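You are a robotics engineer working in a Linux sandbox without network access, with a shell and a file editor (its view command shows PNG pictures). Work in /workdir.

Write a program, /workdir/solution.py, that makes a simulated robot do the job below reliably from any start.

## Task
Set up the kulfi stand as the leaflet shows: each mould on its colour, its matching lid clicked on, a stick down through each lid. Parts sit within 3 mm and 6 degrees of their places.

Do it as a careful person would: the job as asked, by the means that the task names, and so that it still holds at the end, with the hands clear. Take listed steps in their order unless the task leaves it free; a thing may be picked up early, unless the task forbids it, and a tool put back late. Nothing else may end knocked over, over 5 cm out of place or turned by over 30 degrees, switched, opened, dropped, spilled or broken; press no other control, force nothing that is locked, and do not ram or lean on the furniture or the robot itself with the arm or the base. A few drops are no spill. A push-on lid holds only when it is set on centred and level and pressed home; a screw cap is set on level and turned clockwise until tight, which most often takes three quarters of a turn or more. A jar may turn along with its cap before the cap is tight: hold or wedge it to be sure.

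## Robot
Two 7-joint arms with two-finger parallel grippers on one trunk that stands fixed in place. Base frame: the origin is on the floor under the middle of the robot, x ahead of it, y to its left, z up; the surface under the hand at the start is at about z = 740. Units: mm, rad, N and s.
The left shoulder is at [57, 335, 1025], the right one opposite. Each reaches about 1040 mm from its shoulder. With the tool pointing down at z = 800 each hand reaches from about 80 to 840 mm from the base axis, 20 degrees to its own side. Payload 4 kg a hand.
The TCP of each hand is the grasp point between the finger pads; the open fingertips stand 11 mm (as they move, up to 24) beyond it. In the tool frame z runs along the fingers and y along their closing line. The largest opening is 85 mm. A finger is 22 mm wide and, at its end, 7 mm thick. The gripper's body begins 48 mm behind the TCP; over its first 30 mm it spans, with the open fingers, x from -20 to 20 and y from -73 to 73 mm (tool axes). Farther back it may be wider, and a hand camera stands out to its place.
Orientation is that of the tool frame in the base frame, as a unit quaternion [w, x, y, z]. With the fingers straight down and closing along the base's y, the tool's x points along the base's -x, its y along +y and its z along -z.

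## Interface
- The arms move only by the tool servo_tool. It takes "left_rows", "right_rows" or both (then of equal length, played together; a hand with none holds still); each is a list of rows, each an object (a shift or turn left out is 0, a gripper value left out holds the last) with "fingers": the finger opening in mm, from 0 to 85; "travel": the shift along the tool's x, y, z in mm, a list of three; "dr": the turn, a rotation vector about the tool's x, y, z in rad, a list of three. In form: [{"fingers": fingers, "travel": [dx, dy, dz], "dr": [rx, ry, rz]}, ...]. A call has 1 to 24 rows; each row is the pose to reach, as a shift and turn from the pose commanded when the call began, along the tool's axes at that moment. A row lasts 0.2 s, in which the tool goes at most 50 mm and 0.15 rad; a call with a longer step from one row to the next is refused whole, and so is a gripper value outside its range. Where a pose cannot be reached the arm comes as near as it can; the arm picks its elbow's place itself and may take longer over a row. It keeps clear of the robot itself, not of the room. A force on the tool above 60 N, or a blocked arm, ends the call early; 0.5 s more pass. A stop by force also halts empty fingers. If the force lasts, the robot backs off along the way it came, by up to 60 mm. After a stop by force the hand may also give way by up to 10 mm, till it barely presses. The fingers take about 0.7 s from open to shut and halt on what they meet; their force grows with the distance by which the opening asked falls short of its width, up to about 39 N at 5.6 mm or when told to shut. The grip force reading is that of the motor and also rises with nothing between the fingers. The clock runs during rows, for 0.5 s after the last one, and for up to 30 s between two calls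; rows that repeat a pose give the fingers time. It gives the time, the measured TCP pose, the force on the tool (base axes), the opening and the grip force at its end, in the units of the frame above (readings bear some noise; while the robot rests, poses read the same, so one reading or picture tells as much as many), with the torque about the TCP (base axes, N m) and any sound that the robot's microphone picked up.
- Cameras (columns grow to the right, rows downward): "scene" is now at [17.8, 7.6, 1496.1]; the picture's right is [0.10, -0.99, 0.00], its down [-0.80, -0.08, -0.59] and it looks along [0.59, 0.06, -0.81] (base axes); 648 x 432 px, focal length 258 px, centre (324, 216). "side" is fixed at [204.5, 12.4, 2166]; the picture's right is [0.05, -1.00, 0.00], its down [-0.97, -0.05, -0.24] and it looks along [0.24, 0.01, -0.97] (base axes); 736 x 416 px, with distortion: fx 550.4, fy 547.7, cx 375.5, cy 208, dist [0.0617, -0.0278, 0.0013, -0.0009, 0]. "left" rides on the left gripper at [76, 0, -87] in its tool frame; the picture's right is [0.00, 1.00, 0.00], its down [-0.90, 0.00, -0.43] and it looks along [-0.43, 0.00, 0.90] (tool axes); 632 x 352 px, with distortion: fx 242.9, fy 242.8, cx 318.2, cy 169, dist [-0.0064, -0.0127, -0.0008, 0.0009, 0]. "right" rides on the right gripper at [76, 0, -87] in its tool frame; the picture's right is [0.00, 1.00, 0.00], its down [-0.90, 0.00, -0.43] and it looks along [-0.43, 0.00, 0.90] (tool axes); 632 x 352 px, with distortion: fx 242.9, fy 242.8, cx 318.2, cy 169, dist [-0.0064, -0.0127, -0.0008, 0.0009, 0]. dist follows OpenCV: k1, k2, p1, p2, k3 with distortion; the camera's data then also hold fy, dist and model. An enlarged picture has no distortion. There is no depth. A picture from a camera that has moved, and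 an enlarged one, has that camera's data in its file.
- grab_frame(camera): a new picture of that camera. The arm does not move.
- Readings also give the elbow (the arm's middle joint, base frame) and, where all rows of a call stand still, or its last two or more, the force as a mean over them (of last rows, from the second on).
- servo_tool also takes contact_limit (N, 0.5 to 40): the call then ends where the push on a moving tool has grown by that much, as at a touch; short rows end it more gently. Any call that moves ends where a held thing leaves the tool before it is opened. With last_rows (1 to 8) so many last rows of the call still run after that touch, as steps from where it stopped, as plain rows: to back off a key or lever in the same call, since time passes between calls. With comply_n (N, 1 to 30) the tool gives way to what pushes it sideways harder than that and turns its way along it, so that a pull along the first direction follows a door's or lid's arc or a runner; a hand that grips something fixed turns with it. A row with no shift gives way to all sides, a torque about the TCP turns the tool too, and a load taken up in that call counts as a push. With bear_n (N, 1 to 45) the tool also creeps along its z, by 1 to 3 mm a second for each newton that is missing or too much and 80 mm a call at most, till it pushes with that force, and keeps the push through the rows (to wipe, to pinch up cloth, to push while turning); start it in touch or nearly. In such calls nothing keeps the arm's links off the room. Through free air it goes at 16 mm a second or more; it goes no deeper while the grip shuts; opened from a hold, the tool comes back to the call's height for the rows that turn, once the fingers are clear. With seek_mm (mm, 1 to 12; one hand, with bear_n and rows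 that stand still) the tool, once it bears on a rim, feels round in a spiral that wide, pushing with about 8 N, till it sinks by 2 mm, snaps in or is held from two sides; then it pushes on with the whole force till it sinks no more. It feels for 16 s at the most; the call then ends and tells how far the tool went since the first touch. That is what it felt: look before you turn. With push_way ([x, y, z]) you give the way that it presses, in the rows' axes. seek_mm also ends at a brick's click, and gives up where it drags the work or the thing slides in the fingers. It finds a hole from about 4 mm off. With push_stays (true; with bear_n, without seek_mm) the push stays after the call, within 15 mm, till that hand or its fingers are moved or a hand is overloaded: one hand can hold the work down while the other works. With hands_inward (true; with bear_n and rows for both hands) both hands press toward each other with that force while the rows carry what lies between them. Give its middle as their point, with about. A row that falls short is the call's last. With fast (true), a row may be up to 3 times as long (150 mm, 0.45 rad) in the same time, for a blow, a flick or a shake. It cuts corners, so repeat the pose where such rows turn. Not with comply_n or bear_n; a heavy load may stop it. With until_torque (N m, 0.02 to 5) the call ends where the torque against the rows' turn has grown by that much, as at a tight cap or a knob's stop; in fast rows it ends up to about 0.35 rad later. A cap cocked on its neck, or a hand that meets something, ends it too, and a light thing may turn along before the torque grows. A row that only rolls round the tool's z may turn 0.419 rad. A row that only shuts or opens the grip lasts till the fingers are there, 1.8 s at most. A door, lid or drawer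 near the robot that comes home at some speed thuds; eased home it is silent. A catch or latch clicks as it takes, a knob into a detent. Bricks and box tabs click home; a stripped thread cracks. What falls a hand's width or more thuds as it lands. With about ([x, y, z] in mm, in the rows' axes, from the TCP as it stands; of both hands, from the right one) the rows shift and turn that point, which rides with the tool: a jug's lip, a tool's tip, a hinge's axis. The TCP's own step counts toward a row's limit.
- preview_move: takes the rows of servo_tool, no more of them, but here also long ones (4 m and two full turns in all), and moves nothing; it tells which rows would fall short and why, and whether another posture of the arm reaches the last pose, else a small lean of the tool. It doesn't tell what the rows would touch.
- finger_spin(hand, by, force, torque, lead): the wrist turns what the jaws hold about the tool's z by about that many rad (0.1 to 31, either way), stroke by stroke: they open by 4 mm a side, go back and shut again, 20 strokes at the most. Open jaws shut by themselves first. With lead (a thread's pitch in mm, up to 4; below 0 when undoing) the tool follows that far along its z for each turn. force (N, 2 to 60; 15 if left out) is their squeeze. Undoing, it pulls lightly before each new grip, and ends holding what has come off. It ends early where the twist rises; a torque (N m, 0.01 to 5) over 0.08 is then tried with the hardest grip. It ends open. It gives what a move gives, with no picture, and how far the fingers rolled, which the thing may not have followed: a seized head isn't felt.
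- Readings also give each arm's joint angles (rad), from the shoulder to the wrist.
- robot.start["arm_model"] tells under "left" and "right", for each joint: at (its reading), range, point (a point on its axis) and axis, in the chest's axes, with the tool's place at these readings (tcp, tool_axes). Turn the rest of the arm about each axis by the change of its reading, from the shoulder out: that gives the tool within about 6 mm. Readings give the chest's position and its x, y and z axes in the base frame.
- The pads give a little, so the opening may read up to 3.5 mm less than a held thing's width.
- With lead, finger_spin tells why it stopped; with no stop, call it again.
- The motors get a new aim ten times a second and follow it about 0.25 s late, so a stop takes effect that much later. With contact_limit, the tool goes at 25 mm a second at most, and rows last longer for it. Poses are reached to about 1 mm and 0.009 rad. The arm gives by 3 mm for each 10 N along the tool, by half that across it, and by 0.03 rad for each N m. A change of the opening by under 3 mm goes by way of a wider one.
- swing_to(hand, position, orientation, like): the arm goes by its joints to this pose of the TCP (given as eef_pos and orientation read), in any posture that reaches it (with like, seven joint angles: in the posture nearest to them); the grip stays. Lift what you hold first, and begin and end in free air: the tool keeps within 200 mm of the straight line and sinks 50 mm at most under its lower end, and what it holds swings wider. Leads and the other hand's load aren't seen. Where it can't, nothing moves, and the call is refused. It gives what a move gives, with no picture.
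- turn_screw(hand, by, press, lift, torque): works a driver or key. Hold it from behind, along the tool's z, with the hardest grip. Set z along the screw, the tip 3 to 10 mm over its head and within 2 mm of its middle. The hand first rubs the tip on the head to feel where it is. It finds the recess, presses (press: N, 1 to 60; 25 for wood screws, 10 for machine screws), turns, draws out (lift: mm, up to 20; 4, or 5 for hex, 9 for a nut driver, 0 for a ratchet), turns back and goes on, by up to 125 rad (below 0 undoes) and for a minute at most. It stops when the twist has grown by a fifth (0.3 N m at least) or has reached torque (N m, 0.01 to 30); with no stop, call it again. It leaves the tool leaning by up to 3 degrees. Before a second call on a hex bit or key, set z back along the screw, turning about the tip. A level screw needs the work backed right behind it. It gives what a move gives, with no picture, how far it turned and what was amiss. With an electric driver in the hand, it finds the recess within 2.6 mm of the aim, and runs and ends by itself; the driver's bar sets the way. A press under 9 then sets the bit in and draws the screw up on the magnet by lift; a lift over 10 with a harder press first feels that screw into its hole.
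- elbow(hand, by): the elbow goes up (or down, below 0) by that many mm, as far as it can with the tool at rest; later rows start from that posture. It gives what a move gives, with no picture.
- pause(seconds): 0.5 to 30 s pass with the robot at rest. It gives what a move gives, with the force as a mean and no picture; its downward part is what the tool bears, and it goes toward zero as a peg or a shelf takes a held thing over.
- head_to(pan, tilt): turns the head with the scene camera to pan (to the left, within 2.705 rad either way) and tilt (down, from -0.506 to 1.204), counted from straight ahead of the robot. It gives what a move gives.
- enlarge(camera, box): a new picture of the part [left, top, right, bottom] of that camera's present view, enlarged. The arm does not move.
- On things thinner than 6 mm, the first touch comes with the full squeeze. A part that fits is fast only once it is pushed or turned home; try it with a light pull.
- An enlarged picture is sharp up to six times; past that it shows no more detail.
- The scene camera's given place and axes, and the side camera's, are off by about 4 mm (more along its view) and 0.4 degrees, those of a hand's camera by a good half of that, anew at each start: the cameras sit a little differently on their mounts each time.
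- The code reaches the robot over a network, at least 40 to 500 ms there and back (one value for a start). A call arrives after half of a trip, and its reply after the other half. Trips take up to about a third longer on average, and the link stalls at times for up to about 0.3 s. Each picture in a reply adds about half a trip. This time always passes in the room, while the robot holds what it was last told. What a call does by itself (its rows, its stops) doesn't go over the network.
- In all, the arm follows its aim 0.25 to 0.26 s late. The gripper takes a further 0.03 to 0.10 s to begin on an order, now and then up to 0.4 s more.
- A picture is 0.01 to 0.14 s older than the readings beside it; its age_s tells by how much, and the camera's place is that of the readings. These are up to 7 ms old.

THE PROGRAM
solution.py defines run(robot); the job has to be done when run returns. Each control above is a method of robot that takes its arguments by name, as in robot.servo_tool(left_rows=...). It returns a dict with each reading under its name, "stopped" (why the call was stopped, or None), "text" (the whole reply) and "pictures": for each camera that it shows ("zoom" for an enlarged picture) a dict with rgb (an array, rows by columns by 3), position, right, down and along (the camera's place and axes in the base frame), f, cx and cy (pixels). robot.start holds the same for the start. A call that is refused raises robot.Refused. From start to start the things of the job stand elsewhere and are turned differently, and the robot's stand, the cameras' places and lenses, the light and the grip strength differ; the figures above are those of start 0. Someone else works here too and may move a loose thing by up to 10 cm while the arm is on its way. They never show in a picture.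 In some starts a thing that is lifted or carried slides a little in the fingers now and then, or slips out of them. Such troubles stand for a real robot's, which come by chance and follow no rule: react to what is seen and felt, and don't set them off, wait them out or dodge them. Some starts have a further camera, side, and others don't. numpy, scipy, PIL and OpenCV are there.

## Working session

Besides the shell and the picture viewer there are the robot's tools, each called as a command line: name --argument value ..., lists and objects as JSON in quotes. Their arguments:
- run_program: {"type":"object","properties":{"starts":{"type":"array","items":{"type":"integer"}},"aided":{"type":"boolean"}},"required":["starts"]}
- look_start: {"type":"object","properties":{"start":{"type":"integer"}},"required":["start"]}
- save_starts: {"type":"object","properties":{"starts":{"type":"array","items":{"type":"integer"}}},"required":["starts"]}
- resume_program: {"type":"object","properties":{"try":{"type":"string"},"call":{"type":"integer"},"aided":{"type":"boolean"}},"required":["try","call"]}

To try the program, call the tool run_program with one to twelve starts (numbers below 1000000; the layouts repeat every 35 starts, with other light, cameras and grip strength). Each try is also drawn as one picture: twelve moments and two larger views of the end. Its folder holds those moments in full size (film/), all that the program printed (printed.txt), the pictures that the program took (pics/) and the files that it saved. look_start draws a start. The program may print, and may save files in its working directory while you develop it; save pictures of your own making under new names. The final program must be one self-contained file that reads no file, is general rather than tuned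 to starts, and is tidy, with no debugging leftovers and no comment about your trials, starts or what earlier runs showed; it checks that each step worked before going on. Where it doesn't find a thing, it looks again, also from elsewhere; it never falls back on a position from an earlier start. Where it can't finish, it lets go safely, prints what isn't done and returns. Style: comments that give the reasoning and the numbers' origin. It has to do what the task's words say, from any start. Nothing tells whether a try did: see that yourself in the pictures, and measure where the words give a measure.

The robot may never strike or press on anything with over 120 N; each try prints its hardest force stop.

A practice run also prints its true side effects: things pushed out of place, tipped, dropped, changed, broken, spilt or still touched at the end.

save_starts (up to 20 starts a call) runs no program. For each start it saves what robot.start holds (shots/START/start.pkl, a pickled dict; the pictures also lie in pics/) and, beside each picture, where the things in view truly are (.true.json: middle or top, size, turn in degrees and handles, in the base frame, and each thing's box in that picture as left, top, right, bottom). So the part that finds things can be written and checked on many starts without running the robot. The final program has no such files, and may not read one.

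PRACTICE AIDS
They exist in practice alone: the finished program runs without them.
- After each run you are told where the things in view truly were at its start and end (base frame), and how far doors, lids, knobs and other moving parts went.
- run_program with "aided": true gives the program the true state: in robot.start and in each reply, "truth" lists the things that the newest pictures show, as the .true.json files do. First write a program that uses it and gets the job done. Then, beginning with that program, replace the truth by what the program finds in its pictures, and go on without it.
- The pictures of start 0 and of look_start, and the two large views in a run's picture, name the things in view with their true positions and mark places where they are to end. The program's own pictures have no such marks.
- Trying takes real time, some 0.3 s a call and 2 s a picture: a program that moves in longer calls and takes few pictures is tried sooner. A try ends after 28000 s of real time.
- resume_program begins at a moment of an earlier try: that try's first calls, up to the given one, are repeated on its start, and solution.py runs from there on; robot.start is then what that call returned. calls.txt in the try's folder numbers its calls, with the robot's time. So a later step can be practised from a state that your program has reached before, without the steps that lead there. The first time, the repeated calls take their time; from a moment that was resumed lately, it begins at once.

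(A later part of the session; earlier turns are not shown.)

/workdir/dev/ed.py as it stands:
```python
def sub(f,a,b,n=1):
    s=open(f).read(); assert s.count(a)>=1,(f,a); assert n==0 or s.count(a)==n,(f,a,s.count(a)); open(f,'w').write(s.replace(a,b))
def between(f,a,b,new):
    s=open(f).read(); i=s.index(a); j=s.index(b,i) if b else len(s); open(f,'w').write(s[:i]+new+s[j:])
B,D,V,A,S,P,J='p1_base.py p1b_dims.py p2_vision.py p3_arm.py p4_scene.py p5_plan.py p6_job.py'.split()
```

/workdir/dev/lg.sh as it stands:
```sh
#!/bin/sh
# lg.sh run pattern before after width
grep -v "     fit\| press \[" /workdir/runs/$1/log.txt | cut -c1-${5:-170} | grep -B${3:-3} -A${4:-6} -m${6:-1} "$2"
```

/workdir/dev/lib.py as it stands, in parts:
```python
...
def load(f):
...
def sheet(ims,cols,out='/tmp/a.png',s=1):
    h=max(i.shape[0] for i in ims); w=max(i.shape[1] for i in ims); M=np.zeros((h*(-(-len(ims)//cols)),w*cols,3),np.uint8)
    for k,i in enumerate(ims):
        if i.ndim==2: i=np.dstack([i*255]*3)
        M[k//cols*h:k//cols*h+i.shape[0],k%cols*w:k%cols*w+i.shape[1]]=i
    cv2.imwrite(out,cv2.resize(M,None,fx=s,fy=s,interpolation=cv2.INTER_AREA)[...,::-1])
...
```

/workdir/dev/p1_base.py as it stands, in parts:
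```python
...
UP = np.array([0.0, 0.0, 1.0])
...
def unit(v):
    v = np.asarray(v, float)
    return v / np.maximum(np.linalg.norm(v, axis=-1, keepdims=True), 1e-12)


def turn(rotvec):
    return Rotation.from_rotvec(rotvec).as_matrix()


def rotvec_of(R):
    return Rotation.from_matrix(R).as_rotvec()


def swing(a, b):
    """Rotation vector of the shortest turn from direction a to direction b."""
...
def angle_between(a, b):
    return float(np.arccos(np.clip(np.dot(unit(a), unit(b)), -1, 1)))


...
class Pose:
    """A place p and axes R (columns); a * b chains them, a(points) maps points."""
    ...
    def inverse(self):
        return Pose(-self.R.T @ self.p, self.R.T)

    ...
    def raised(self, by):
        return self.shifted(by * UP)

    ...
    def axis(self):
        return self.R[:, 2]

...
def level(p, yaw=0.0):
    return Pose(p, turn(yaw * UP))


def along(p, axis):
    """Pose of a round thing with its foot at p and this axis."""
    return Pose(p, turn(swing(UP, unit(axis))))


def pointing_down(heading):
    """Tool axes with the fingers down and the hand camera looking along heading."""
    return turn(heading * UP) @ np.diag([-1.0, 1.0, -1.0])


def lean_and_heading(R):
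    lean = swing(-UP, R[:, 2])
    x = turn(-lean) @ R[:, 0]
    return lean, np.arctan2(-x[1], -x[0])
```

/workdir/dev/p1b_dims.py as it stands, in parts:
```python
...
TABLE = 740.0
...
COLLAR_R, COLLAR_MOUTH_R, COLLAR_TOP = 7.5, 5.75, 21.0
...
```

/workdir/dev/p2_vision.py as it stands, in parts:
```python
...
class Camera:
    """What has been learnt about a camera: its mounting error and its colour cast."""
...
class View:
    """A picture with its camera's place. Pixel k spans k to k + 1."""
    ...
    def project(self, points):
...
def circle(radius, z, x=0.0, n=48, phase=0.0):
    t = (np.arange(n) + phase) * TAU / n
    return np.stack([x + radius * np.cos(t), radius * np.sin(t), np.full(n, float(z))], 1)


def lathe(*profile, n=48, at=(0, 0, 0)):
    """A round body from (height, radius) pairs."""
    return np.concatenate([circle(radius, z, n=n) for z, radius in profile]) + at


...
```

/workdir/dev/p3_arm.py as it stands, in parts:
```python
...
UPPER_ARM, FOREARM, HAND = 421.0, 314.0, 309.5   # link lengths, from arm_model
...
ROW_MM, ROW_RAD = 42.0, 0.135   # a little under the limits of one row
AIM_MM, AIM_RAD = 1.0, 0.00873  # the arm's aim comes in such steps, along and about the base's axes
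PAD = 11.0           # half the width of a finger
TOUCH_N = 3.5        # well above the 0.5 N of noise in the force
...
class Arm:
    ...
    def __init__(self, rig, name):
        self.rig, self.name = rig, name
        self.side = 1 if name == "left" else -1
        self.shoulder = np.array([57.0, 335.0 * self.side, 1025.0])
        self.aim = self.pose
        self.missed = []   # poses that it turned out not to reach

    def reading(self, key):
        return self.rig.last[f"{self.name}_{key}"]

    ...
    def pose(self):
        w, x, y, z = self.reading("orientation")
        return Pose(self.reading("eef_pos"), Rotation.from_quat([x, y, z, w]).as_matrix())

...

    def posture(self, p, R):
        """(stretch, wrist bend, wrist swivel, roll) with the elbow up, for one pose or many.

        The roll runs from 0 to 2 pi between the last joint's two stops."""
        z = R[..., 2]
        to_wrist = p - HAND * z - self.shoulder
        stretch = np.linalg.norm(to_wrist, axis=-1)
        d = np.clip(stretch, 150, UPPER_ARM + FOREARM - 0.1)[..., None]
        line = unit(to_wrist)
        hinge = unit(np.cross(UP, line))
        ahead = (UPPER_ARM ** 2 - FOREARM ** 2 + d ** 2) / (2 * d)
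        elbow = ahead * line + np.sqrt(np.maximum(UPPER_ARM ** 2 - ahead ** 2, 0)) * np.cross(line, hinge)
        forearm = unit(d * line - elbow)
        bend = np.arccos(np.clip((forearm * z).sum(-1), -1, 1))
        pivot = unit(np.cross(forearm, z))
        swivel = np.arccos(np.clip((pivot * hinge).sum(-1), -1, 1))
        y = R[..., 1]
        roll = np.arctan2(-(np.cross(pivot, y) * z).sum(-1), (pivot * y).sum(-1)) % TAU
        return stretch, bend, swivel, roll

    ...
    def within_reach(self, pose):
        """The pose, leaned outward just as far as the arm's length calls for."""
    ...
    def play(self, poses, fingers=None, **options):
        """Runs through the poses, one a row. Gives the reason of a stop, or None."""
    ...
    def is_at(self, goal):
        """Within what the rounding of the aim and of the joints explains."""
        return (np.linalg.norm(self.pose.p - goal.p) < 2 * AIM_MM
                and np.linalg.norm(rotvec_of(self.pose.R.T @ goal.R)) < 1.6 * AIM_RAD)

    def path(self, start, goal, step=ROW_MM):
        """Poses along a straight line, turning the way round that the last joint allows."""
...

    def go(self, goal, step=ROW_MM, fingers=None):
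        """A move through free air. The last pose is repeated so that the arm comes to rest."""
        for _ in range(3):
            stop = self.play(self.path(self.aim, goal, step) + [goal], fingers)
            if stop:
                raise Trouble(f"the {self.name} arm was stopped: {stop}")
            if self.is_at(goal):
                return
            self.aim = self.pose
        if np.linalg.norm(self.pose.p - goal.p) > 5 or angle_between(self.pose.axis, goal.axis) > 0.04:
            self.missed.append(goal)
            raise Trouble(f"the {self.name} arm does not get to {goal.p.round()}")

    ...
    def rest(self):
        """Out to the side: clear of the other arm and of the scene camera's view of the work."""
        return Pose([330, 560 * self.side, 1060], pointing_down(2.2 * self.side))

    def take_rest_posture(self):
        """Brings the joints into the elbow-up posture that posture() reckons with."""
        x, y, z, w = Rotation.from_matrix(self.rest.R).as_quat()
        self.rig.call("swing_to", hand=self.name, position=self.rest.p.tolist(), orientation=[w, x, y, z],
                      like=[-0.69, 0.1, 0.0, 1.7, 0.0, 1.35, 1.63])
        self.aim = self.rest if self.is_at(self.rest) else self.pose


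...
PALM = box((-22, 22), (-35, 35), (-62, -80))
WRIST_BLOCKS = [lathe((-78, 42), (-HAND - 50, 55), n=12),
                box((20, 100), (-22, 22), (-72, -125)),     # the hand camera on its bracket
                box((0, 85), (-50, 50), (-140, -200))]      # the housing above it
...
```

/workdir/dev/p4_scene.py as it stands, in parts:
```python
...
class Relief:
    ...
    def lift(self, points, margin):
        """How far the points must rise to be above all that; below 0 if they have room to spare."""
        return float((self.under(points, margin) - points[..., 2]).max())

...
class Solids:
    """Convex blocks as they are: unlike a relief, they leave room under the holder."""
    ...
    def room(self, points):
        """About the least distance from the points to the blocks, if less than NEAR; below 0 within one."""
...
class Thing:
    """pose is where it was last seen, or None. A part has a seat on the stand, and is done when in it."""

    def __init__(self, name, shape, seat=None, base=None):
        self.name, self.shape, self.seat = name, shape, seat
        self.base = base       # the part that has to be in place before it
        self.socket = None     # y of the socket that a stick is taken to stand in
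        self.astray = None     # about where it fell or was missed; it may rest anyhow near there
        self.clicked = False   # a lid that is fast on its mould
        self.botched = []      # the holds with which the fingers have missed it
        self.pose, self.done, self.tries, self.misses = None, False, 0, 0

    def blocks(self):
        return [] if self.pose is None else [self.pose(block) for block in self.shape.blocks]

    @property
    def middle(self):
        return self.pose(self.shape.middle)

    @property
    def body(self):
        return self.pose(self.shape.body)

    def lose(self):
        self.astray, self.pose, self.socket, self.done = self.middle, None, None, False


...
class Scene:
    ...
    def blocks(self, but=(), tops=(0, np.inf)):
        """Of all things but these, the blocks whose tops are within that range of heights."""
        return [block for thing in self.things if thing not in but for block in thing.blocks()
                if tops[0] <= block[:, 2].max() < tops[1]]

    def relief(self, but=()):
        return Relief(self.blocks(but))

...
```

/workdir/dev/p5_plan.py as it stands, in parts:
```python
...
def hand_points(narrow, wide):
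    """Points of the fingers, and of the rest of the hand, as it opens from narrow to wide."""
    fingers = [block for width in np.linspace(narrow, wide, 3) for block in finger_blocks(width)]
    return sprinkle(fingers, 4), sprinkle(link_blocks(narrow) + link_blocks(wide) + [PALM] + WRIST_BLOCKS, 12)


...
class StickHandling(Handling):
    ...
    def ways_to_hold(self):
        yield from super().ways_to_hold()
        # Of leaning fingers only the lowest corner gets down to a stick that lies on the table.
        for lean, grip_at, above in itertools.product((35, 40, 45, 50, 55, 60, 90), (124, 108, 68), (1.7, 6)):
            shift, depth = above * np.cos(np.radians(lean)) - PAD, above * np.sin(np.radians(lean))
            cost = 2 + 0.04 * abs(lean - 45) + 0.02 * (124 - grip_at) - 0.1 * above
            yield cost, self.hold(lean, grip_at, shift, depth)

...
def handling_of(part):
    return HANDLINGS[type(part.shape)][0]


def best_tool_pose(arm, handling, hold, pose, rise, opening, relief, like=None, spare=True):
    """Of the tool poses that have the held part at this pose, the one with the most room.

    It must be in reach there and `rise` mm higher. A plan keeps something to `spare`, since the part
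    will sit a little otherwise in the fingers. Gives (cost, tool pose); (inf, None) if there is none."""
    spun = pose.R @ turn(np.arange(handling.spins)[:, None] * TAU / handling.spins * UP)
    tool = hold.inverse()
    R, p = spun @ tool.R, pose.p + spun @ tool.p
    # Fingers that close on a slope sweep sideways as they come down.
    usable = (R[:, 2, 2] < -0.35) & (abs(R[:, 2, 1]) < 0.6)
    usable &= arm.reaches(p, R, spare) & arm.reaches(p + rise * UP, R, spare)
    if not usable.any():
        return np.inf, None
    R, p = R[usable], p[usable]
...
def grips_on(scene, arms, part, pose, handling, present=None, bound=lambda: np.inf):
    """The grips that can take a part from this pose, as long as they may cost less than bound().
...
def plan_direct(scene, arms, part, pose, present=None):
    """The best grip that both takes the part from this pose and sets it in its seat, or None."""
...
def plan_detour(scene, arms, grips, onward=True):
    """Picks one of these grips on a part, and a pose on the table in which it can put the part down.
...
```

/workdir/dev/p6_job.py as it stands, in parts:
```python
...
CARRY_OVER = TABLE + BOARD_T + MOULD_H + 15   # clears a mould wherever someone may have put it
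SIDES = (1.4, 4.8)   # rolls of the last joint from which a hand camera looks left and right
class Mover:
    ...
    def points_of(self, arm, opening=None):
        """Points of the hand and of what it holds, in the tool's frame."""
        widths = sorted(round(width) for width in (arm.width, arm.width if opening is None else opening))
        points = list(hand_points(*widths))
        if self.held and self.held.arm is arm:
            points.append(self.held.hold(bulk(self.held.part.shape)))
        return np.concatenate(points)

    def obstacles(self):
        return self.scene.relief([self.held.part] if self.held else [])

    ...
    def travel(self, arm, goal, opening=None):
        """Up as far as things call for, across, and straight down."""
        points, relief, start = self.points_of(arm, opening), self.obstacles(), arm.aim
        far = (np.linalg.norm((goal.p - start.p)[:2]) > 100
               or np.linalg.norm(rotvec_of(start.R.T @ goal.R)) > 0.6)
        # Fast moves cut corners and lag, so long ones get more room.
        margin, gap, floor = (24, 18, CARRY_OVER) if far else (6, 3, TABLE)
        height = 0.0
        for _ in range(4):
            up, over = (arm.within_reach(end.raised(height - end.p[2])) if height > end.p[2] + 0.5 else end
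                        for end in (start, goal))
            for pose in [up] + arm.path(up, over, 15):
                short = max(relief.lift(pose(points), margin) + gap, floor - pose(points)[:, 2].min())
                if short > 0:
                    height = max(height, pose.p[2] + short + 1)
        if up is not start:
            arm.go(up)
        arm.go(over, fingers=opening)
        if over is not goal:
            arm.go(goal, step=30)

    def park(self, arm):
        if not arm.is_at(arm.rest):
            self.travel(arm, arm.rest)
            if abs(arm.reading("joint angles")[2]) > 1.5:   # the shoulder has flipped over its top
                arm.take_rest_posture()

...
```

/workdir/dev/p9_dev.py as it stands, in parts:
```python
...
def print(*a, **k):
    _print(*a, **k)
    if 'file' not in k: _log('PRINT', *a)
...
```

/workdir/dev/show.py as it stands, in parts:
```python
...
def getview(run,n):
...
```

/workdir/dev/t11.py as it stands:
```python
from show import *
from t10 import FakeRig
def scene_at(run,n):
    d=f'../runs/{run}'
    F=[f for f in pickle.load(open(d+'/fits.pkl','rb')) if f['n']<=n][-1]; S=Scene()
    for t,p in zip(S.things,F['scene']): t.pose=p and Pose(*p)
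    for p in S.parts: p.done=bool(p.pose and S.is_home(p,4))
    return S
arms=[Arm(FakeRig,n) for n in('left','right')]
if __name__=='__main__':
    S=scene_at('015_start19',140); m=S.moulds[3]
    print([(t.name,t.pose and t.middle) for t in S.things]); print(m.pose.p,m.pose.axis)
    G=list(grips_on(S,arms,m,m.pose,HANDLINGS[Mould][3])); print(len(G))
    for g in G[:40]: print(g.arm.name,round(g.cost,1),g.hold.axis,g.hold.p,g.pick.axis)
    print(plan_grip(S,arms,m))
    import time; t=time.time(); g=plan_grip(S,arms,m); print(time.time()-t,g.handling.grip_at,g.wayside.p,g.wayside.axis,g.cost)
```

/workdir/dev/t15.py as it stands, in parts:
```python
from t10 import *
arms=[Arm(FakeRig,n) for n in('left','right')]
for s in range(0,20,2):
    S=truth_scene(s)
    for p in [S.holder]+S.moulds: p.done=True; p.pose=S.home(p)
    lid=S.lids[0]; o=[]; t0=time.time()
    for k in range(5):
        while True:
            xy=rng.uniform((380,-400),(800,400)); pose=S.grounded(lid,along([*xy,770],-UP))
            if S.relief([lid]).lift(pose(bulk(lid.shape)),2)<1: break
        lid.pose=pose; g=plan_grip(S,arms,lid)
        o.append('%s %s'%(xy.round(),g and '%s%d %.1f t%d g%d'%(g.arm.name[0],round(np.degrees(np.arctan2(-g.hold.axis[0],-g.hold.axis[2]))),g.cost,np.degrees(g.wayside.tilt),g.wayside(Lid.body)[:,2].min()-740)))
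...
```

```bash
cd /workdir/dev && sed -n '353,359p;392,396p' ../runs/020_start12/calls.txt | cut -c1-300; cat > t17.py <<'E'
from show import *
from t11 import scene_at, arms
run='020_start12'
for n in (355,391):
    v=getview(run,n); S=scene_at(run,n); print(v.name,v.tool.p,v.tool.R)
    for z in (775.5,):
        T=Pose([*v.tool.p[:2],z],v.tool.R)
        for t in S.things:
            if t.pose and t.name!='green lid':
                f,b=hand_points(50,66); print('  ',t.name,t.middle,Solids(t.blocks()).room(T(b)), Solids(t.blocks()).room(T(f))) if Solids(t.blocks()).room(T(np.r_[b,f]))<10 else None
        L=S.lids[3]; print('blue lid in tool',T.inverse()(L.pose(COLLAR_TOP*UP)), 'lowest', T(b)[:,2].min(), T(f)[:,2].min())
E
python3 t17.py; python3 show.py 020_start12:350,355,385,391
```

```text
353 615.1 s servo_tool
354 616.4 s servo_tool
355 616.7 s enlarge
356 618.1 s servo_tool
357 619.4 s servo_tool
358 621.2 s servo_tool
359 623.0 s pause
392 710.3 s servo_tool
393 711.5 s servo_tool
394 712.8 s servo_tool
395 714.6 s servo_tool
396 716.5 s pause
left [604.8 -92.2 785.3] [[ 0.36  0.32  0.88]
 [ 0.12 -0.95  0.3 ]
 [ 0.93 -0.   -0.38]]
blue lid in tool [-54.53  15.14 -95.26] lowest 762.6944183819917 757.1125539336922
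left [606. -90. 785.] [[ 0.35  0.32  0.88]
 [ 0.12 -0.95  0.3 ]
 [ 0.93  0.   -0.37]]
blue lid in tool [-54.75  16.96 -97.35] lowest 762.6334119802636 757.2628452766164
```

View /tmp/a.png

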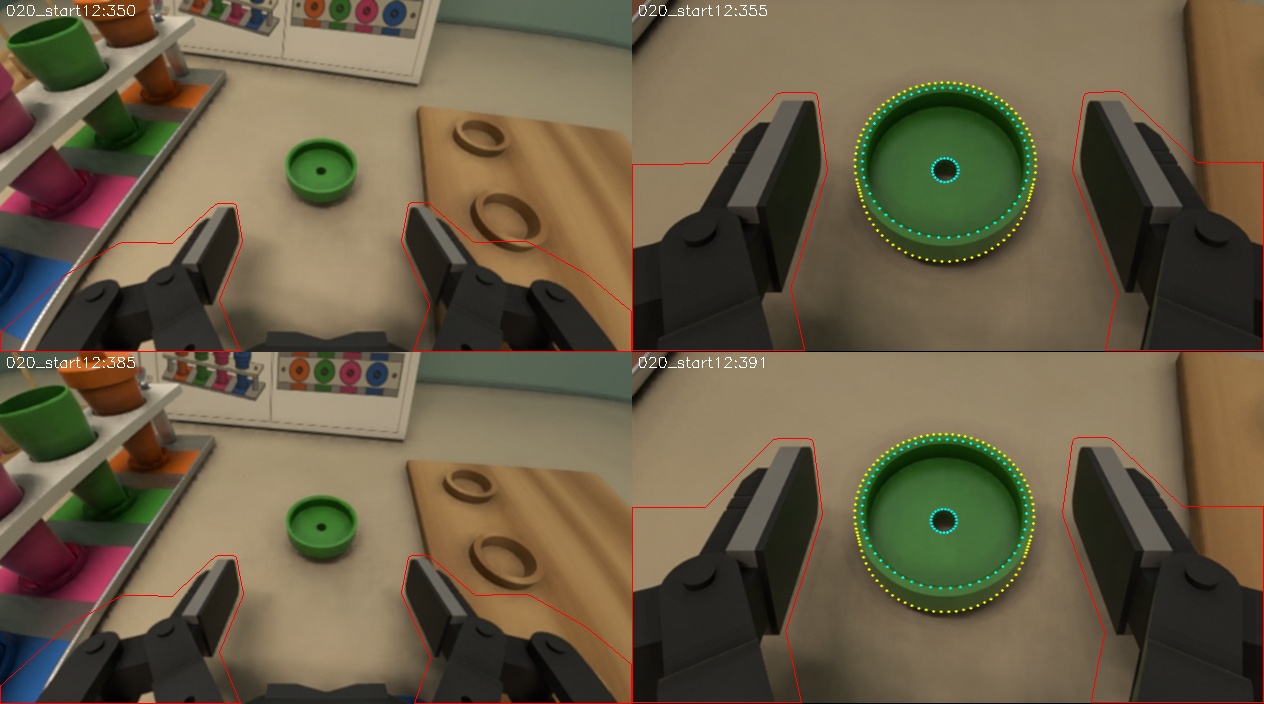

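```bash
cd /workdir/dev && ls ../runs/020_start12/film ../runs/020_start12/pics | head -30; cat > t18.py <<'E'
from lib import *
import pickle
ims=[]
for s in (0,3):
    st=pickle.load(open(f'../shots/{s}/start.pkl','rb'))
    v=View(st['pictures']['scene'],Camera()); im=cv2.resize(v.rgb.astype(np.uint8),None,fx=3,fy=3,interpolation=cv2.INTER_CUBIC)
    for n in('left','right'):
        w,x,y,z=st[n+'_orientation']; T=Pose(st[n+'_eef_pos'],Rotation.from_quat([x,y,z,w]).as_matrix())
        for b in WRIST_BLOCKS:
            h=cv2.convexHull((v.project(T(b))*3).astype(np.int32)); cv2.polylines(im,[h],True,(255,255,0),1)
        for u in v.project(T(circle(53,-95,n=24))): cv2.circle(im,tuple((u*3).astype(int).tolist()),2,(255,0,0),-1)
    ims.append((np.clip((im[:700,300:1700]/255.)**.6,0,1)*255).astype(np.uint8))
sheet(ims,1)
E
python3 t18.py
```

```text
../runs/020_start12/film:
00_0s.png
01_48s.png
02_88s.png
03_126s.png
04_181s.png
05_246s.png
06_381s.png
07_507s.png
08_634s.png
09_727s.png
10_854s.png
11_971s.png

../runs/020_start12/pics:
000_left.json
000_left.png
000_right.json
000_right.png
000_scene.json
000_scene.png
000_side.json
000_side.png
005_scene.json
005_scene.png
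006_zoom.json
006_zoom.png
007_zoom.json
007_zoom.png
008_zoom.json
```

View /tmp/a.png

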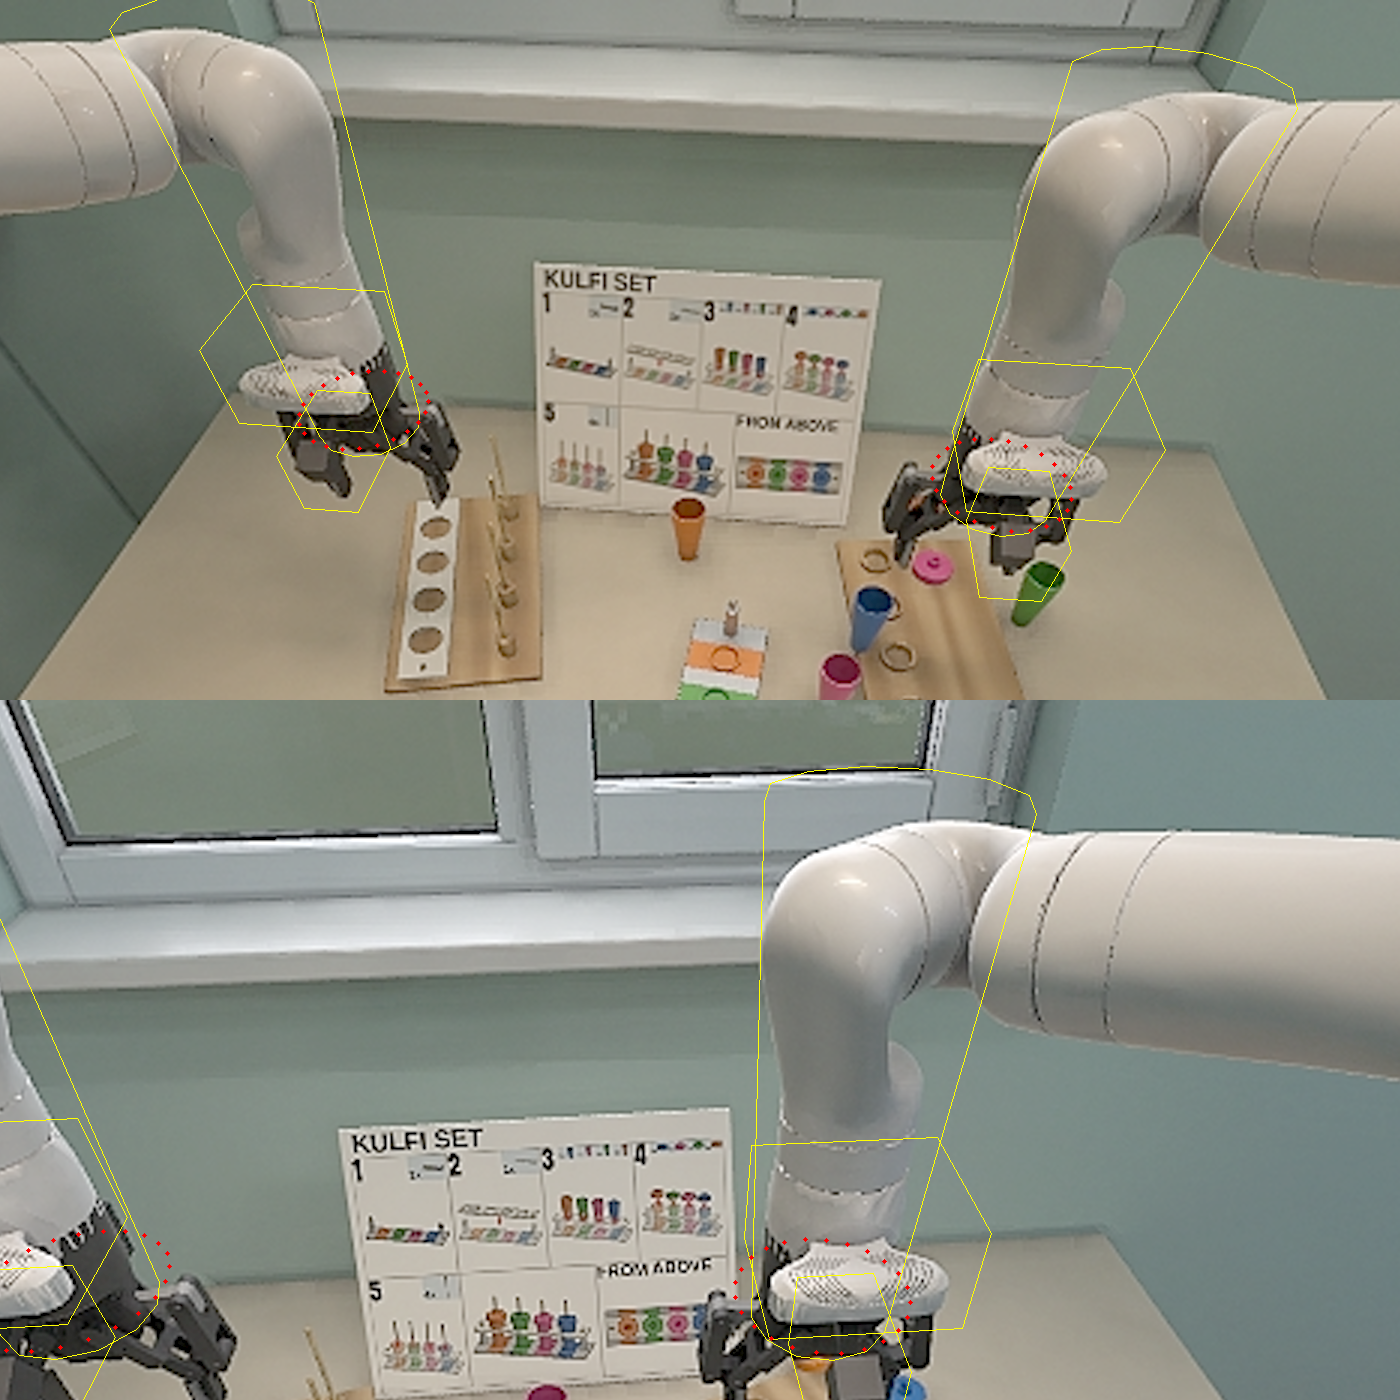

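```bash
cd /workdir/dev && cat > t19.py <<'E'
from show import *
from t11 import scene_at, arms
F=pickle.load(open('../runs/020_start12/fits.pkl','rb'))
for f in F:
    T=f['truth'] or []; T=T.get('things',[]) if isinstance(T,dict) else T
    b=[(t['centre'],t['tilt']) for t in T if 'blue mould lid' in t['name']]
    if 300<f['n']<440: print(f['n'],f['name'],b, f['tool'] and (f['tool'][0], f['tool'][1][:,2], np.round(arms[f['name']=='right'].posture(*f['tool']),2)))
E
python3 t19.py; grep -n "short" ../runs/020_start14/log.txt | head -3 | cut -c1-200; dev=1; cd ..; dev/lg.sh 020_start14 "grip 60.26 -> 60.8" 14 2 170
```

```text
310 left [([506.0, -142.0, 750.0], 0)] (array([689.5,  90.7, 927.7]), array([-0.  , -0.01, -1.  ]), array([710.13,   1.57,   0.01,   2.93]))
316 right [([506.0, -142.0, 750.0], 0)] (array([ 656.3, -379.6,  817.5]), array([-0.01,  0.  , -1.  ]), array([613.31,   1.06,   0.  ,   1.97]))
317 right [([506.0, -142.0, 750.0], 0)] (array([ 656.3, -379.6,  817.5]), array([-0.01,  0.  , -1.  ]), array([613.31,   1.06,   0.  ,   1.97]))
321 right [([506.0, -142.0, 750.0], 0)] (array([ 651.7, -376.3,  779.2]), array([-0.,  0., -1.]), array([599.71,   0.95,   0.  ,   1.94]))
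333 scene [([506.0, -142.0, 750.0], 0)] None
334 scene [([506.0, -142.0, 750.0], 0)] None
335 scene [([506.0, -142.0, 750.0], 0)] None
336 scene [([506.0, -142.0, 750.0], 0)] None
339 right [([506.0, -142.0, 750.0], 0)] (array([596.4, -27.7, 991.6]), array([-0.,  0., -1.]), array([679.7 ,   1.53,   0.  ,   4.69]))
343 right [([506.0, -142.0, 750.0], 0)] (array([ 645.6, -150.1,  992. ]), array([-0.,  0., -1.]), array([675.94,   1.52,   0.  ,   1.51]))
350 left [([506.0, -142.0, 750.0], 0)] (array([ 561.2, -102.1,  781.3]), array([ 0.88,  0.25, -0.41]), array([576.31,   1.14,   1.45,   5.65]))
351 left [([506.0, -142.0, 750.0], 0)] (array([ 561.2, -102.1,  781.3]), array([ 0.88,  0.25, -0.41]), array([576.31,   1.14,   1.45,   5.65]))
355 left [([506.0, -142.0, 750.0], 0)] (array([604.8, -92.2, 785.3]), array([ 0.88,  0.3 , -0.38]), array([601.99,   1.17,   1.45,   5.58]))
364 scene [([506.0, -142.0, 750.0], 0)] None
365 scene [([506.0, -142.0, 750.0], 0)] None
366 scene [([506.0, -142.0, 750.0], 0)] None
367 scene [([506.0, -142.0, 750.0], 0)] None
370 right [([506.0, -142.0, 750.0], 0)] (array([596.1, -28.1, 991.8]), array([-0.,  0., -1.]), array([679.16,   1.53,   0.  ,   4.7 ]))
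374 right [([506.0, -142.0, 750.0], 0)] (array([ 645.4, -150.3,  991.7]), array([-0.,  0., -1.]), array([676.37,   1.52,   0.  ,   1.51]))
378 right [([506.0, -142.0, 750.0], 0)] (array([ 625.9, -142.1,  793.6]), array([-0.05,  0.81, -0.58]), array([589.41,   1.22,   1.03,   5.57]))
379 right [([506.0, -142.0, 750.0], 0)] (array([ 625.9, -142.1,  793.6]), array([-0.05,  0.81, -0.58]), array([589.41,   1.22,   1.03,   5.57]))
385 left [([506.0, -142.0, 750.0], 0)] (array([560. , -96.3, 781.3]), array([ 0.91,  0.17, -0.37]), array([548.04,   1.13,   1.61,   5.78]))
386 left [([506.0, -142.0, 750.0], 0)] (array([560. , -96.3, 781.3]), array([ 0.91,  0.17, -0.37]), array([548.04,   1.13,   1.61,   5.78]))
391 left [([506.0, -142.0, 750.0], 0)] (array([606., -90., 785.]), array([ 0.88,  0.3 , -0.37]), array([599.36,   1.17,   1.47,   5.6 ]))
401 scene [([505.0, -141.0, 750.0], 0)] None
402 scene [([505.0, -141.0, 750.0], 0)] None
403 scene [([505.0, -141.0, 750.0], 0)] None
404 scene [([505.0, -141.0, 750.0], 0)] None
407 right [([505.0, -141.0, 750.0], 0)] (array([596. , -26.4, 992.4]), array([ 0., -0., -1.]), array([679.46,   1.53,   0.  ,   4.7 ]))
410 right [([505.0, -141.0, 750.0], 0)] (array([ 645.4, -148.2,  992.4]), array([ 0.01,  0.  , -1.  ]), array([673.77,   1.5 ,   0.  ,   1.5 ]))
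416 left [([505.0, -141.0, 750.0], 0)] (array([562.2, -96.5, 782.1]), array([ 0.88,  0.17, -0.43]), array([547.31,   1.06,   1.56,   5.64]))
417 left [([505.0, -141.0, 750.0], 0)] (array([562.2, -96.5, 782.1]), array([ 0.88,  0.17, -0.43]), array([547.31,   1.06,   1.56,   5.64]))
421 left [([505.0, -141.0, 750.0], 0)] (array([608.4, -87.2, 786.2]), array([ 0.87,  0.12, -0.47]), array([546.68,   0.95,   1.66,   5.68]))
431:[540 t944]    short [ 32.3 -62.2  -0.5] [   0.5    0.  -106.1] rows 27 post 462 1.12 0.00 2.96 [0.796, 0.199, 0.372, 1.833, 3.058, -1.119, 3.063]
432:[541 t945]    short [ 32.3 -62.2  -0.5] [   0.5    0.  -106.1] rows 15 post 462 1.12 0.00 2.96 [0.796, 0.199, 0.372, 1.833, 3.058, -1.119, 3.063]
433:[542 t946]    short [ 32.3 -62.2  -0.5] [   0.5    0.  -106.1] rows 15 post 462 1.12 0.00 2.96 [0.796, 0.199, 0.372, 1.833, 3.058, -1.119, 3.063]
[336 t544] SURVEY 333 missing [] [('stand', 490, -10, 751, 0), ('leaflet', 835, 14, 740, 0), ('board wit', 672, 278, 750, 0), ('board wit', 660, -292, 750, 0), ('orange l
[342 t560] FOUND blue lid [778.3  37.5 746.1] tilt 1  ERR [0.3 1.5 0.6] tilt 0
[347 t573]   seen blue lid [778.4  37.4 745.6] tilt 0  ERR [0.4 1.4 0.1] tilt 0
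[350 t577]   last look [-0.3  0.1 -0. ]
[353 t581]   settle err [ 0.8  0.8 -1. ] [ 0.1 -0.1  0.1]
[354 t583]   sink to 765.8 at 765.9 touched False F [-0.2  0.4  1.2]
[355 t585]   grip 0 -> 50.5 F [ 0.7 -0.2  0.1]
[356 t586] FETCHED blue lid left lean 24 cost 2.4 [ 4.8  0.  20. ] 
[361 t592]   in hand [ 4.9  0.7 20.7] lean 24.2 -0.3  ERR [-0.4  1.5 -0.2] tilt 1
[366 t598]   settle err [-0.2 -0.1  0.2] [-0.  -0.1 -0. ]
[367 t600]   sink to 851.1 at 854.6 touched True F [-0.9  0.1  0.8]
[367 t600]   settle err [ 0.1 -0.4  0.5] [-0.  -0.1 -0. ]
[372 t605]   !! servo_tool None snap [563.1 -62.3 853.1] [ 330.5 -559.9 1060.6]
[374 t608]   pressed True [ 0.4  0.2 -0.8] [-0.4 -1.1  3. ]
[375 t610]   grip 60.26 -> 60.8 F [-0.7  0.2  0.4]
[378 t612] JUDGED 1 blue lid True [ 1.   1.3 -0.4] tilt 0.1  ERR [ 0.   1.2 -0.7] tilt 0
[382 t617]   seen orange lid [298.3 -21.1 745.7] tilt 0  ERR [-0.7  0.9  0.2] tilt 0
```

```bash
cd /workdir/dev && cat > t20.py <<'E'
from show import *
from t11 import scene_at, arms
for run,n,name,nxt in (('020_start12',421,'green lid',Pose([354,153,991])),('020_start14',523,'green lid',Pose([352,-95,992]))):
    v=getview(run,n); S=scene_at(run,n); part=[t for t in S.things if t.name==name][0]; arm=arms[v.name=='right']; arm.aim=v.tool
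    G=[g for g in grips_on(S,[arm],part,part.pose,handling_of(part),arm) if angle_between(g.pick.axis,v.tool.axis)<.1]
    g=plan_detour(S,[arm],G[:1]); print(g.wayside.p,g.wayside.axis)
    _,tool=best_tool_pose(arm,g.handling,g.hold,g.wayside.raised(3),40,g.handling.release,S.relief([part]),v.tool.R,False)
    a,b=v.tool.raised(130),tool.raised(130)
    for p in [a]+arm.path(a,b)[::2]+[b]: print('  ',p.p,p.axis,np.round(arm.posture(p.p,p.R),2))
    print(' back'); out=unit((nxt.p-arm.shoulder)*[1,1,0]); 
    for roll in SIDES:
        nxt.R=pointing_down(np.arctan2(out[1],out[0])+roll); b=tool.raised(991-tool.p[2])
        print([tuple(np.round(arm.posture(p.p,p.R)[1:],1).tolist()) for p in [b]+arm.path(b,nxt)[::3]])
E
python3 t20.py; python3 - <<'E'
import pickle,numpy as np
st=pickle.load(open('/workdir/shots/0/start.pkl','rb'))
print([j['range'] for j in st['arm_model']['left']['joints']] if 'joints' in st['arm_model']['left'] else st['arm_model']['left'])
E
```

```text
[390.   215.27 778.05] [-0.   -0.88  0.48]
   [608.4 -87.2 916.2] [ 0.87  0.12 -0.47] [539.82   0.95   1.5    5.41]
   [603.85 -80.71 916.35] [ 0.87  0.1  -0.49] [529.23   0.91   1.5    5.33]
   [594.75 -67.73 916.65] [ 0.84  0.07 -0.53] [508.5    0.84   1.52   5.16]
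   [585.65 -54.75 916.94] [ 0.82  0.03 -0.57] [488.45   0.76   1.54   4.99]
   [576.55 -41.77 917.24] [ 0.79 -0.01 -0.61] [469.16   0.68   1.57   4.83]
   [567.45 -28.79 917.54] [ 0.76 -0.06 -0.64] [450.73   0.6    1.6    4.66]
   [558.35 -15.81 917.84] [ 0.73 -0.1  -0.67] [433.27   0.52   1.64   4.5 ]
   [549.25  -2.83 918.14] [ 0.7  -0.14 -0.7 ] [416.88   0.43   1.7    4.34]
   [540.15  10.15 918.43] [ 0.67 -0.19 -0.72] [401.67   0.34   1.78   4.2 ]
   [531.05  23.13 918.73] [ 0.63 -0.23 -0.74] [387.76   0.25   1.9    4.1 ]
   [521.95  36.11 919.03] [ 0.59 -0.28 -0.76] [375.26   0.17   2.13   4.1 ]
   [512.85  49.09 919.33] [ 0.56 -0.32 -0.77] [364.26   0.1    2.75   4.47]
   [503.75  62.07 919.63] [ 0.52 -0.37 -0.77] [354.88   0.11   2.43   5.34]
   [494.65  75.05 919.92] [ 0.48 -0.41 -0.78] [347.16   0.19   1.92   5.6 ]
   [485.55  88.03 920.22] [ 0.43 -0.45 -0.78] [341.18   0.29   1.7    5.56]
   [476.45 101.01 920.52] [ 0.39 -0.5  -0.77] [336.94   0.39   1.58   5.43]
   [467.35 113.98 920.82] [ 0.35 -0.54 -0.77] [334.45   0.49   1.48   5.27]
   [458.25 126.96 921.12] [ 0.31 -0.58 -0.75] [333.65   0.59   1.4    5.08]
   [449.15 139.94 921.41] [ 0.26 -0.62 -0.74] [334.47   0.69   1.33   4.89]
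   [440.05 152.92 921.71] [ 0.22 -0.66 -0.72] [336.82   0.78   1.27   4.69]
   [430.95 165.9  922.01] [ 0.18 -0.7  -0.7 ] [340.56   0.87   1.21   4.49]
   [421.85 178.88 922.31] [ 0.14 -0.73 -0.67] [345.55   0.95   1.15   4.28]
   [412.75 191.86 922.61] [ 0.1  -0.76 -0.64] [351.65   1.03   1.09   4.08]
   [403.65 204.84 922.9 ] [ 0.06 -0.79 -0.61] [358.7    1.11   1.03   3.88]
   [394.55 217.82 923.2 ] [ 0.02 -0.82 -0.57] [366.55   1.18   0.98   3.67]
   [390.   224.31 923.35] [-0.   -0.84 -0.55] [370.73   1.21   0.95   3.57]
 back
[(1.3, 0.9, 3.8), (1.3, 0.9, 3.7), (1.3, 0.9, 3.4), (1.2, 0.8, 3.2), (1.2, 0.8, 3.0), (1.1, 0.7, 2.8), (1.1, 0.6, 2.6), (1.0, 0.6, 2.4), (1.0, 0.5, 2.2), (1.0, 0.4, 2.1), (1.0, 0.2, 1.9), (1.0, 0.1, 1.7), (1.1, 0.1, 1.5)]
[(1.3, 0.9, 3.8), (1.3, 0.9, 3.8), (1.1, 0.7, 4.0), (1.0, 0.4, 4.3), (1.1, 0.1, 4.7)]
{'at': [-0.54803, 0.6367, -0.99414, 1.431, 0.53477, 1.36014, 2.67594], 'range': [[-3.05433, 3.05433], [-2.19911, 2.19911], [-3.05433, 3.05433], [0.03491, 2.53073], [-3.05433, 3.05433], [-2.04204, 2.04204], [-3.05433, 3.05433]], 'point': [[60.0, 330.0, -128.4], [57.2, 334.6, 0.0], [160.6, 405.2, 169.2], [265.6, 465.2, 341.5], [445.8, 368.5, 301.1], [538.3, 321.8, 278.9], [538.2, 321.6, 111.5]], 'axis': [[0.0, 0.0, -1.0], [-0.5211, 0.8535, 0.0], [0.5075, 0.3098, 0.804], [0.2911, 0.8166, -0.4984], [0.8738, -0.4391, -0.209], [0.449, 0.8935, -0.0001], [0.0, -0.0001, -1.0]], 'slides': [False, False, False, False, False, False, False], 'tcp': [538.2, 321.6, -30.6], 'tool_axes': [[-1.0, 0.0, 0.0], [0.0, 1.0, -0.0001], [0.0, -0.0001, -1.0]]}Traceback (most recent call last):
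  File "/workdir/dev/t20.py", line 6, in <module>
    g=plan_detour(S,[arm],G[:1]); print(g.wayside.p,g.wayside.axis)
  File "<string>", line 1545, in plan_detour
IndexError: list index out of range
```

```bash
cd /workdir/dev && cat > t21.py <<'E'
from show import *
from t11 import scene_at, arms
run='020_start3'
for n in [f['n'] for f in pickle.load(open(f'../runs/{run}/fits.pkl','rb')) if 490<f['n']<600 and f['name']!='scene']:
    S=scene_at(run,n); k=S.sticks[3]
    if not k.pose or k.pose.p[2]>750: continue
    g=plan_direct(S,arms,k,k.pose); h=np.arctan2(k.pose.axis[1],k.pose.axis[0])
    lev=Pose(k.pose.p,turn(h*UP)@turn([0,k.pose.tilt,0])); g2=plan_direct(S,arms,k,lev)
    print(n,k.middle,'heading %.1f tilt %.1f'%(np.degrees(h),np.degrees(k.pose.tilt)),g and round(g.cost,1),g2 and round(g2.cost,1))
E
python3 t21.py
```

```text
494 [389.3   90.78 743.  ] heading -121.0 tilt 90.0 None 2.3
495 [389.3   90.78 743.  ] heading -121.0 tilt 90.0 None 2.3
498 [388.99  89.21 743.  ] heading -121.1 tilt 90.0 None 2.3
508 [391.08  89.5  742.8 ] heading 59.9 tilt 90.1 None None
511 [391.08  89.5  742.8 ] heading 59.9 tilt 90.1 None None
514 [392.4  89.6 743. ] heading -119.4 tilt 90.0 None 2.3
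515 [392.4  89.6 743. ] heading -119.4 tilt 90.0 None 2.3
518 [391.51  90.08 743.  ] heading -120.3 tilt 90.0 None 2.3
534 [391.64  89.05 743.04] heading 60.2 tilt 90.0 2.3 2.3
537 [391.64  89.05 743.04] heading 60.2 tilt 90.0 2.3 2.3
541 [391.05  87.95 743.  ] heading -119.6 tilt 90.0 None 2.3
542 [391.05  87.95 743.  ] heading -119.6 tilt 90.0 None 2.3
545 [391.62  88.05 743.  ] heading -119.3 tilt 90.0 None 2.3
560 [389.19  90.03 743.06] heading 59.7 tilt 90.1 2.3 2.3
563 [389.19  90.03 743.06] heading 59.7 tilt 90.1 2.3 2.3
566 [390.27  88.84 743.  ] heading -118.5 tilt 90.0 None 2.3
567 [390.27  88.84 743.  ] heading -118.5 tilt 90.0 None 2.3
570 [389.45  89.19 743.  ] heading -119.8 tilt 90.0 None 2.3
584 [388.99  89.84 742.91] heading 59.8 tilt 90.1 2.5 2.4
587 [388.99  89.84 742.91] heading 59.8 tilt 90.1 2.5 2.4
591 [388.84  89.12 743.  ] heading 60.2 tilt 90.0 2.3 2.3
592 [388.84  89.12 743.  ] heading 60.2 tilt 90.0 2.3 2.3
595 [388.73  88.77 743.  ] heading 60.3 tilt 90.0 2.3 2.3
```

```bash
cd /workdir/dev && cat > e.py <<'E'
from ed import *
sub(B,'''    """Pose of a round thing with its foot at p and this axis."""
    return Pose(p, turn(swing(UP, unit(axis))))''','''    """Pose of a round thing with its foot at p and this axis. Its y is level."""
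    return Pose(p, turn(np.arctan2(axis[1], axis[0]) * UP) @ turn([0, angle_between(axis, UP), 0]))''')
sub(P,'''    spun = pose.R @ turn(''','''    if handling.spins > 2:
        pose = along(pose.p, pose.axis)   # so that at one of the spins the fingers close level
    spun = pose.R @ turn(''')
sub(P,"(124, 108, 68), (1.7, 6))","(124, 108, 68), (1.4, 6))")
sub(A,"lathe((-78, 42), (-HAND - 50, 55), n=12)","lathe((-78, 42), (-90, 50), (-HAND - 50, 55), n=12)")
sub(A,"""        self.missed = []   # poses that it turned out not to reach
""","""        self.missed = []     # poses that it turned out not to reach
        self.stuck = False   # it has fallen short since it last took its rest posture
""")
sub(A,'''    def posture(self, p, R):''','''    @property
    def is_flipped(self):
        """Whether the wrist is bent the other way than posture() reckons with."""
        return self.reading("joint angles")[5] < 0

    def posture(self, p, R):''')
sub(A,'''    def go(self, goal, step=ROW_MM, fingers=None):''','''    def route(self, start, goal):
        """The stops of a crossing. A wrist that passes near its straight pose flips over,
        so in that case the hand points down on the way."""
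        postures = [self.posture(pose.p, pose.R) for pose in self.path(start, goal)]
        if all(bend > 0.25 and swivel < 1.9 for _, bend, swivel, _ in postures):
            return [start, goal]
        upright = [self.within_reach(Pose(end.p, pointing_down(lean_and_heading(end.R)[1]))) for end in (start, goal)]
        return [start, *upright, goal]

    def go(self, goal, step=ROW_MM, fingers=None):''')
sub(A,'''            self.missed.append(goal)
''','''            self.stuck = True
            self.missed += [] if self.is_flipped else [goal]
''')
sub(A,'''        """Brings the joints into the elbow-up posture that posture() reckons with."""
        x, y, z, w''','''        """Brings the joints into the elbow-up posture that posture() reckons with.
        The swing begins high up, as the hand may stray far from the straight line."""
        self.aim = self.pose
        if self.aim.p[2] < SWING_OVER:
            self.play(self.path(self.aim, self.within_reach(self.aim.raised(SWING_OVER - self.aim.p[2])), 30))
        x, y, z, w''')
sub(A,'''        self.aim = self.rest if self.is_at(self.rest) else self.pose
''','''        self.aim, self.stuck = self.rest if self.is_at(self.rest) else self.pose, False
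''')
sub(A,'''PAD = 11.0 ''','''SWING_OVER = 1060.0  # a held stick then clears those in the stand, though a swing may sink by 50 mm
PAD = 11.0 ''')
sub(A,"Pose([330, 560 * self.side, 1060]","Pose([330, 560 * self.side, SWING_OVER]")
between(J,"        points, relief, start = self.points_of(arm, opening), self.obstacles(), arm.aim\n","    def park(","""        if arm.stuck or arm.is_flipped:
            arm.take_rest_posture()
        points, relief, start = self.points_of(arm, opening), self.obstacles(), arm.aim
        far = (np.linalg.norm((goal.p - start.p)[:2]) > 100
               or np.linalg.norm(rotvec_of(start.R.T @ goal.R)) > 0.6)
        # Fast moves cut corners and lag, so long ones get more room.
        margin, gap, floor = (24, 18, CARRY_OVER) if far else (6, 3, TABLE)
        height = 0.0
        for _ in range(4):
            up, over = (arm.within_reach(end.raised(height - end.p[2])) if height > end.p[2] + 0.5 else end
                        for end in (start, goal))
            stops = arm.route(up, over) if far else [up, over]
            for pose in [up] + [pose for leg in zip(stops, stops[1:]) for pose in arm.path(*leg, 15)]:
                short = max(relief.lift(pose(points), margin) + gap, floor - pose(points)[:, 2].min())
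                if short > 0:
                    height = max(height, pose.p[2] + short + 1)
        if up is not start:
            arm.go(up)
        for stop in stops[1:]:
            arm.go(stop, fingers=opening)
        if over is not goal:
            arm.go(goal, step=30)

""")
E
python3 e.py; python3 t21.py | head -8; python3 t15.py; grep -n "take_rest_posture" -B3 -A3 p6_job.py | tail -22
```

```text
494 [389.3   90.78 743.  ] heading -121.0 tilt 90.0 2.3 2.3
495 [389.3   90.78 743.  ] heading -121.0 tilt 90.0 2.3 2.3
498 [388.99  89.21 743.  ] heading -121.1 tilt 90.0 2.3 2.3
508 [391.08  89.5  742.8 ] heading 59.9 tilt 90.1 2.3 2.3
511 [391.08  89.5  742.8 ] heading 59.9 tilt 90.1 2.3 2.3
514 [392.4  89.6 743. ] heading -119.4 tilt 90.0 2.3 2.3
515 [392.4  89.6 743. ] heading -119.4 tilt 90.0 2.3 2.3
518 [391.51  90.08 743.  ] heading -120.3 tilt 90.0 2.3 2.3
0 21s [ 397. -387.] r112 5.0 t61 g8 | [722. 330.] l112 4.9 t61 g8 | [635. 184.] r112 5.9 t61 g8 | [608. 348.] l112 4.9 t61 g8 | [ 723. -398.] r112 4.9 t61 g8
2 28s [ 740. -373.] r112 6.1 t61 g8 | [ 686. -259.] r112 4.9 t61 g8 | [ 392. -301.] l135 5.9 t180 g9 | [662. 118.] r112 5.6 t61 g16 | [638. -93.] r118 6.3 t61 g16
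4 23s [653. 151.] l180 7.5 t180 g9 | [ 543. -292.] r112 6.3 t61 g8 | [683.  20.] r112 7.9 t61 g8 | [754. 347.] l112 6.1 t61 g8 | [ 754. -218.] r112 6.1 t61 g8
6 31s [481. 301.] l112 12.4 t61 g8 | [ 405. -131.] l118 6.3 t61 g16 | [443. -40.] l118 8.3 t61 g16 | [ 714. -215.] r112 4.9 t61 g8 | [402. -76.] l118 6.4 t61 g16
8 34s [ 624. -161.] r112 7.1 t61 g8 | [ 662. -240.] r112 4.9 t61 g8 | [798. 359.] l112 13.1 t61 g8 | [688. 169.] l180 7.3 t180 g9 | [686. 342.] l112 4.9 t61 g8
10 44s [ 787. -388.] r112 4.9 t61 g8 | [ 782. -281.] r112 4.9 t61 g8 | [478. 242.] l112 10.2 t61 g8 | [ 771. -368.] r112 4.9 t61 g8 | [392. 175.] l112 4.9 t61 g8
12 38s [387. 206.] l112 5.0 t61 g8 | [595. 343.] l112 4.9 t61 g8 | [408. 273.] r135 5.5 t180 g9 | [ 408. -125.] r112 5.7 t61 g8 | [561. 373.] l112 4.9 t61 g8
14 26s [ 475. -300.] r112 12.4 t61 g8 | [613. 248.] l112 5.3 t61 g8 | [ 615. -169.] r112 9.4 t61 g8 | [553. 254.] l112 4.9 t61 g8 | [629. 279.] l112 4.9 t61 g8
16 26s [551. 328.] None | [398. 258.] r112 4.9 t61 g8 | [ 384. -108.] r112 6.1 t61 g8 | [413. 122.] r112 6.1 t61 g8 | [495. 162.] l112 8.9 t61 g8
18 22s [ 743. -352.] r112 4.9 t61 g16 | [540. -56.] r112 5.7 t61 g16 | [585. 381.] l112 4.9 t61 g8 | [ 706. -153.] l118 6.3 t61 g16 | [525. 396.] l112 4.9 t61 g8
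37-        """Up as far as things call for, across, and straight down."""
38-        if arm.stuck or arm.is_flipped:
39:            arm.take_rest_posture()
40-        points, relief, start = self.points_of(arm, opening), self.obstacles(), arm.aim
41-        far = (np.linalg.norm((goal.p - start.p)[:2]) > 100
42-               or np.linalg.norm(rotvec_of(start.R.T @ goal.R)) > 0.6)
--
62-        if not arm.is_at(arm.rest):
63-            self.travel(arm, arm.rest)
64-            if abs(arm.reading("joint angles")[2]) > 1.5:   # the shoulder has flipped over its top
65:                arm.take_rest_posture()
66-
67-    def give_way_to(self, arm):
68-        """Only one arm is over the table at a time."""
--
579-    def work(self):
580-        """Each round begins with a fresh look at the table if the last one met with trouble."""
581-        for arm in self.arms:
582:            arm.take_rest_posture()
583-        self.rig.call("head_to", pan=0.0, tilt=0.9)
584-        prepared, inspections, troubles, troubled = False, 0, 0, False
585-        while troubles < (30 if prepared else 4):
```

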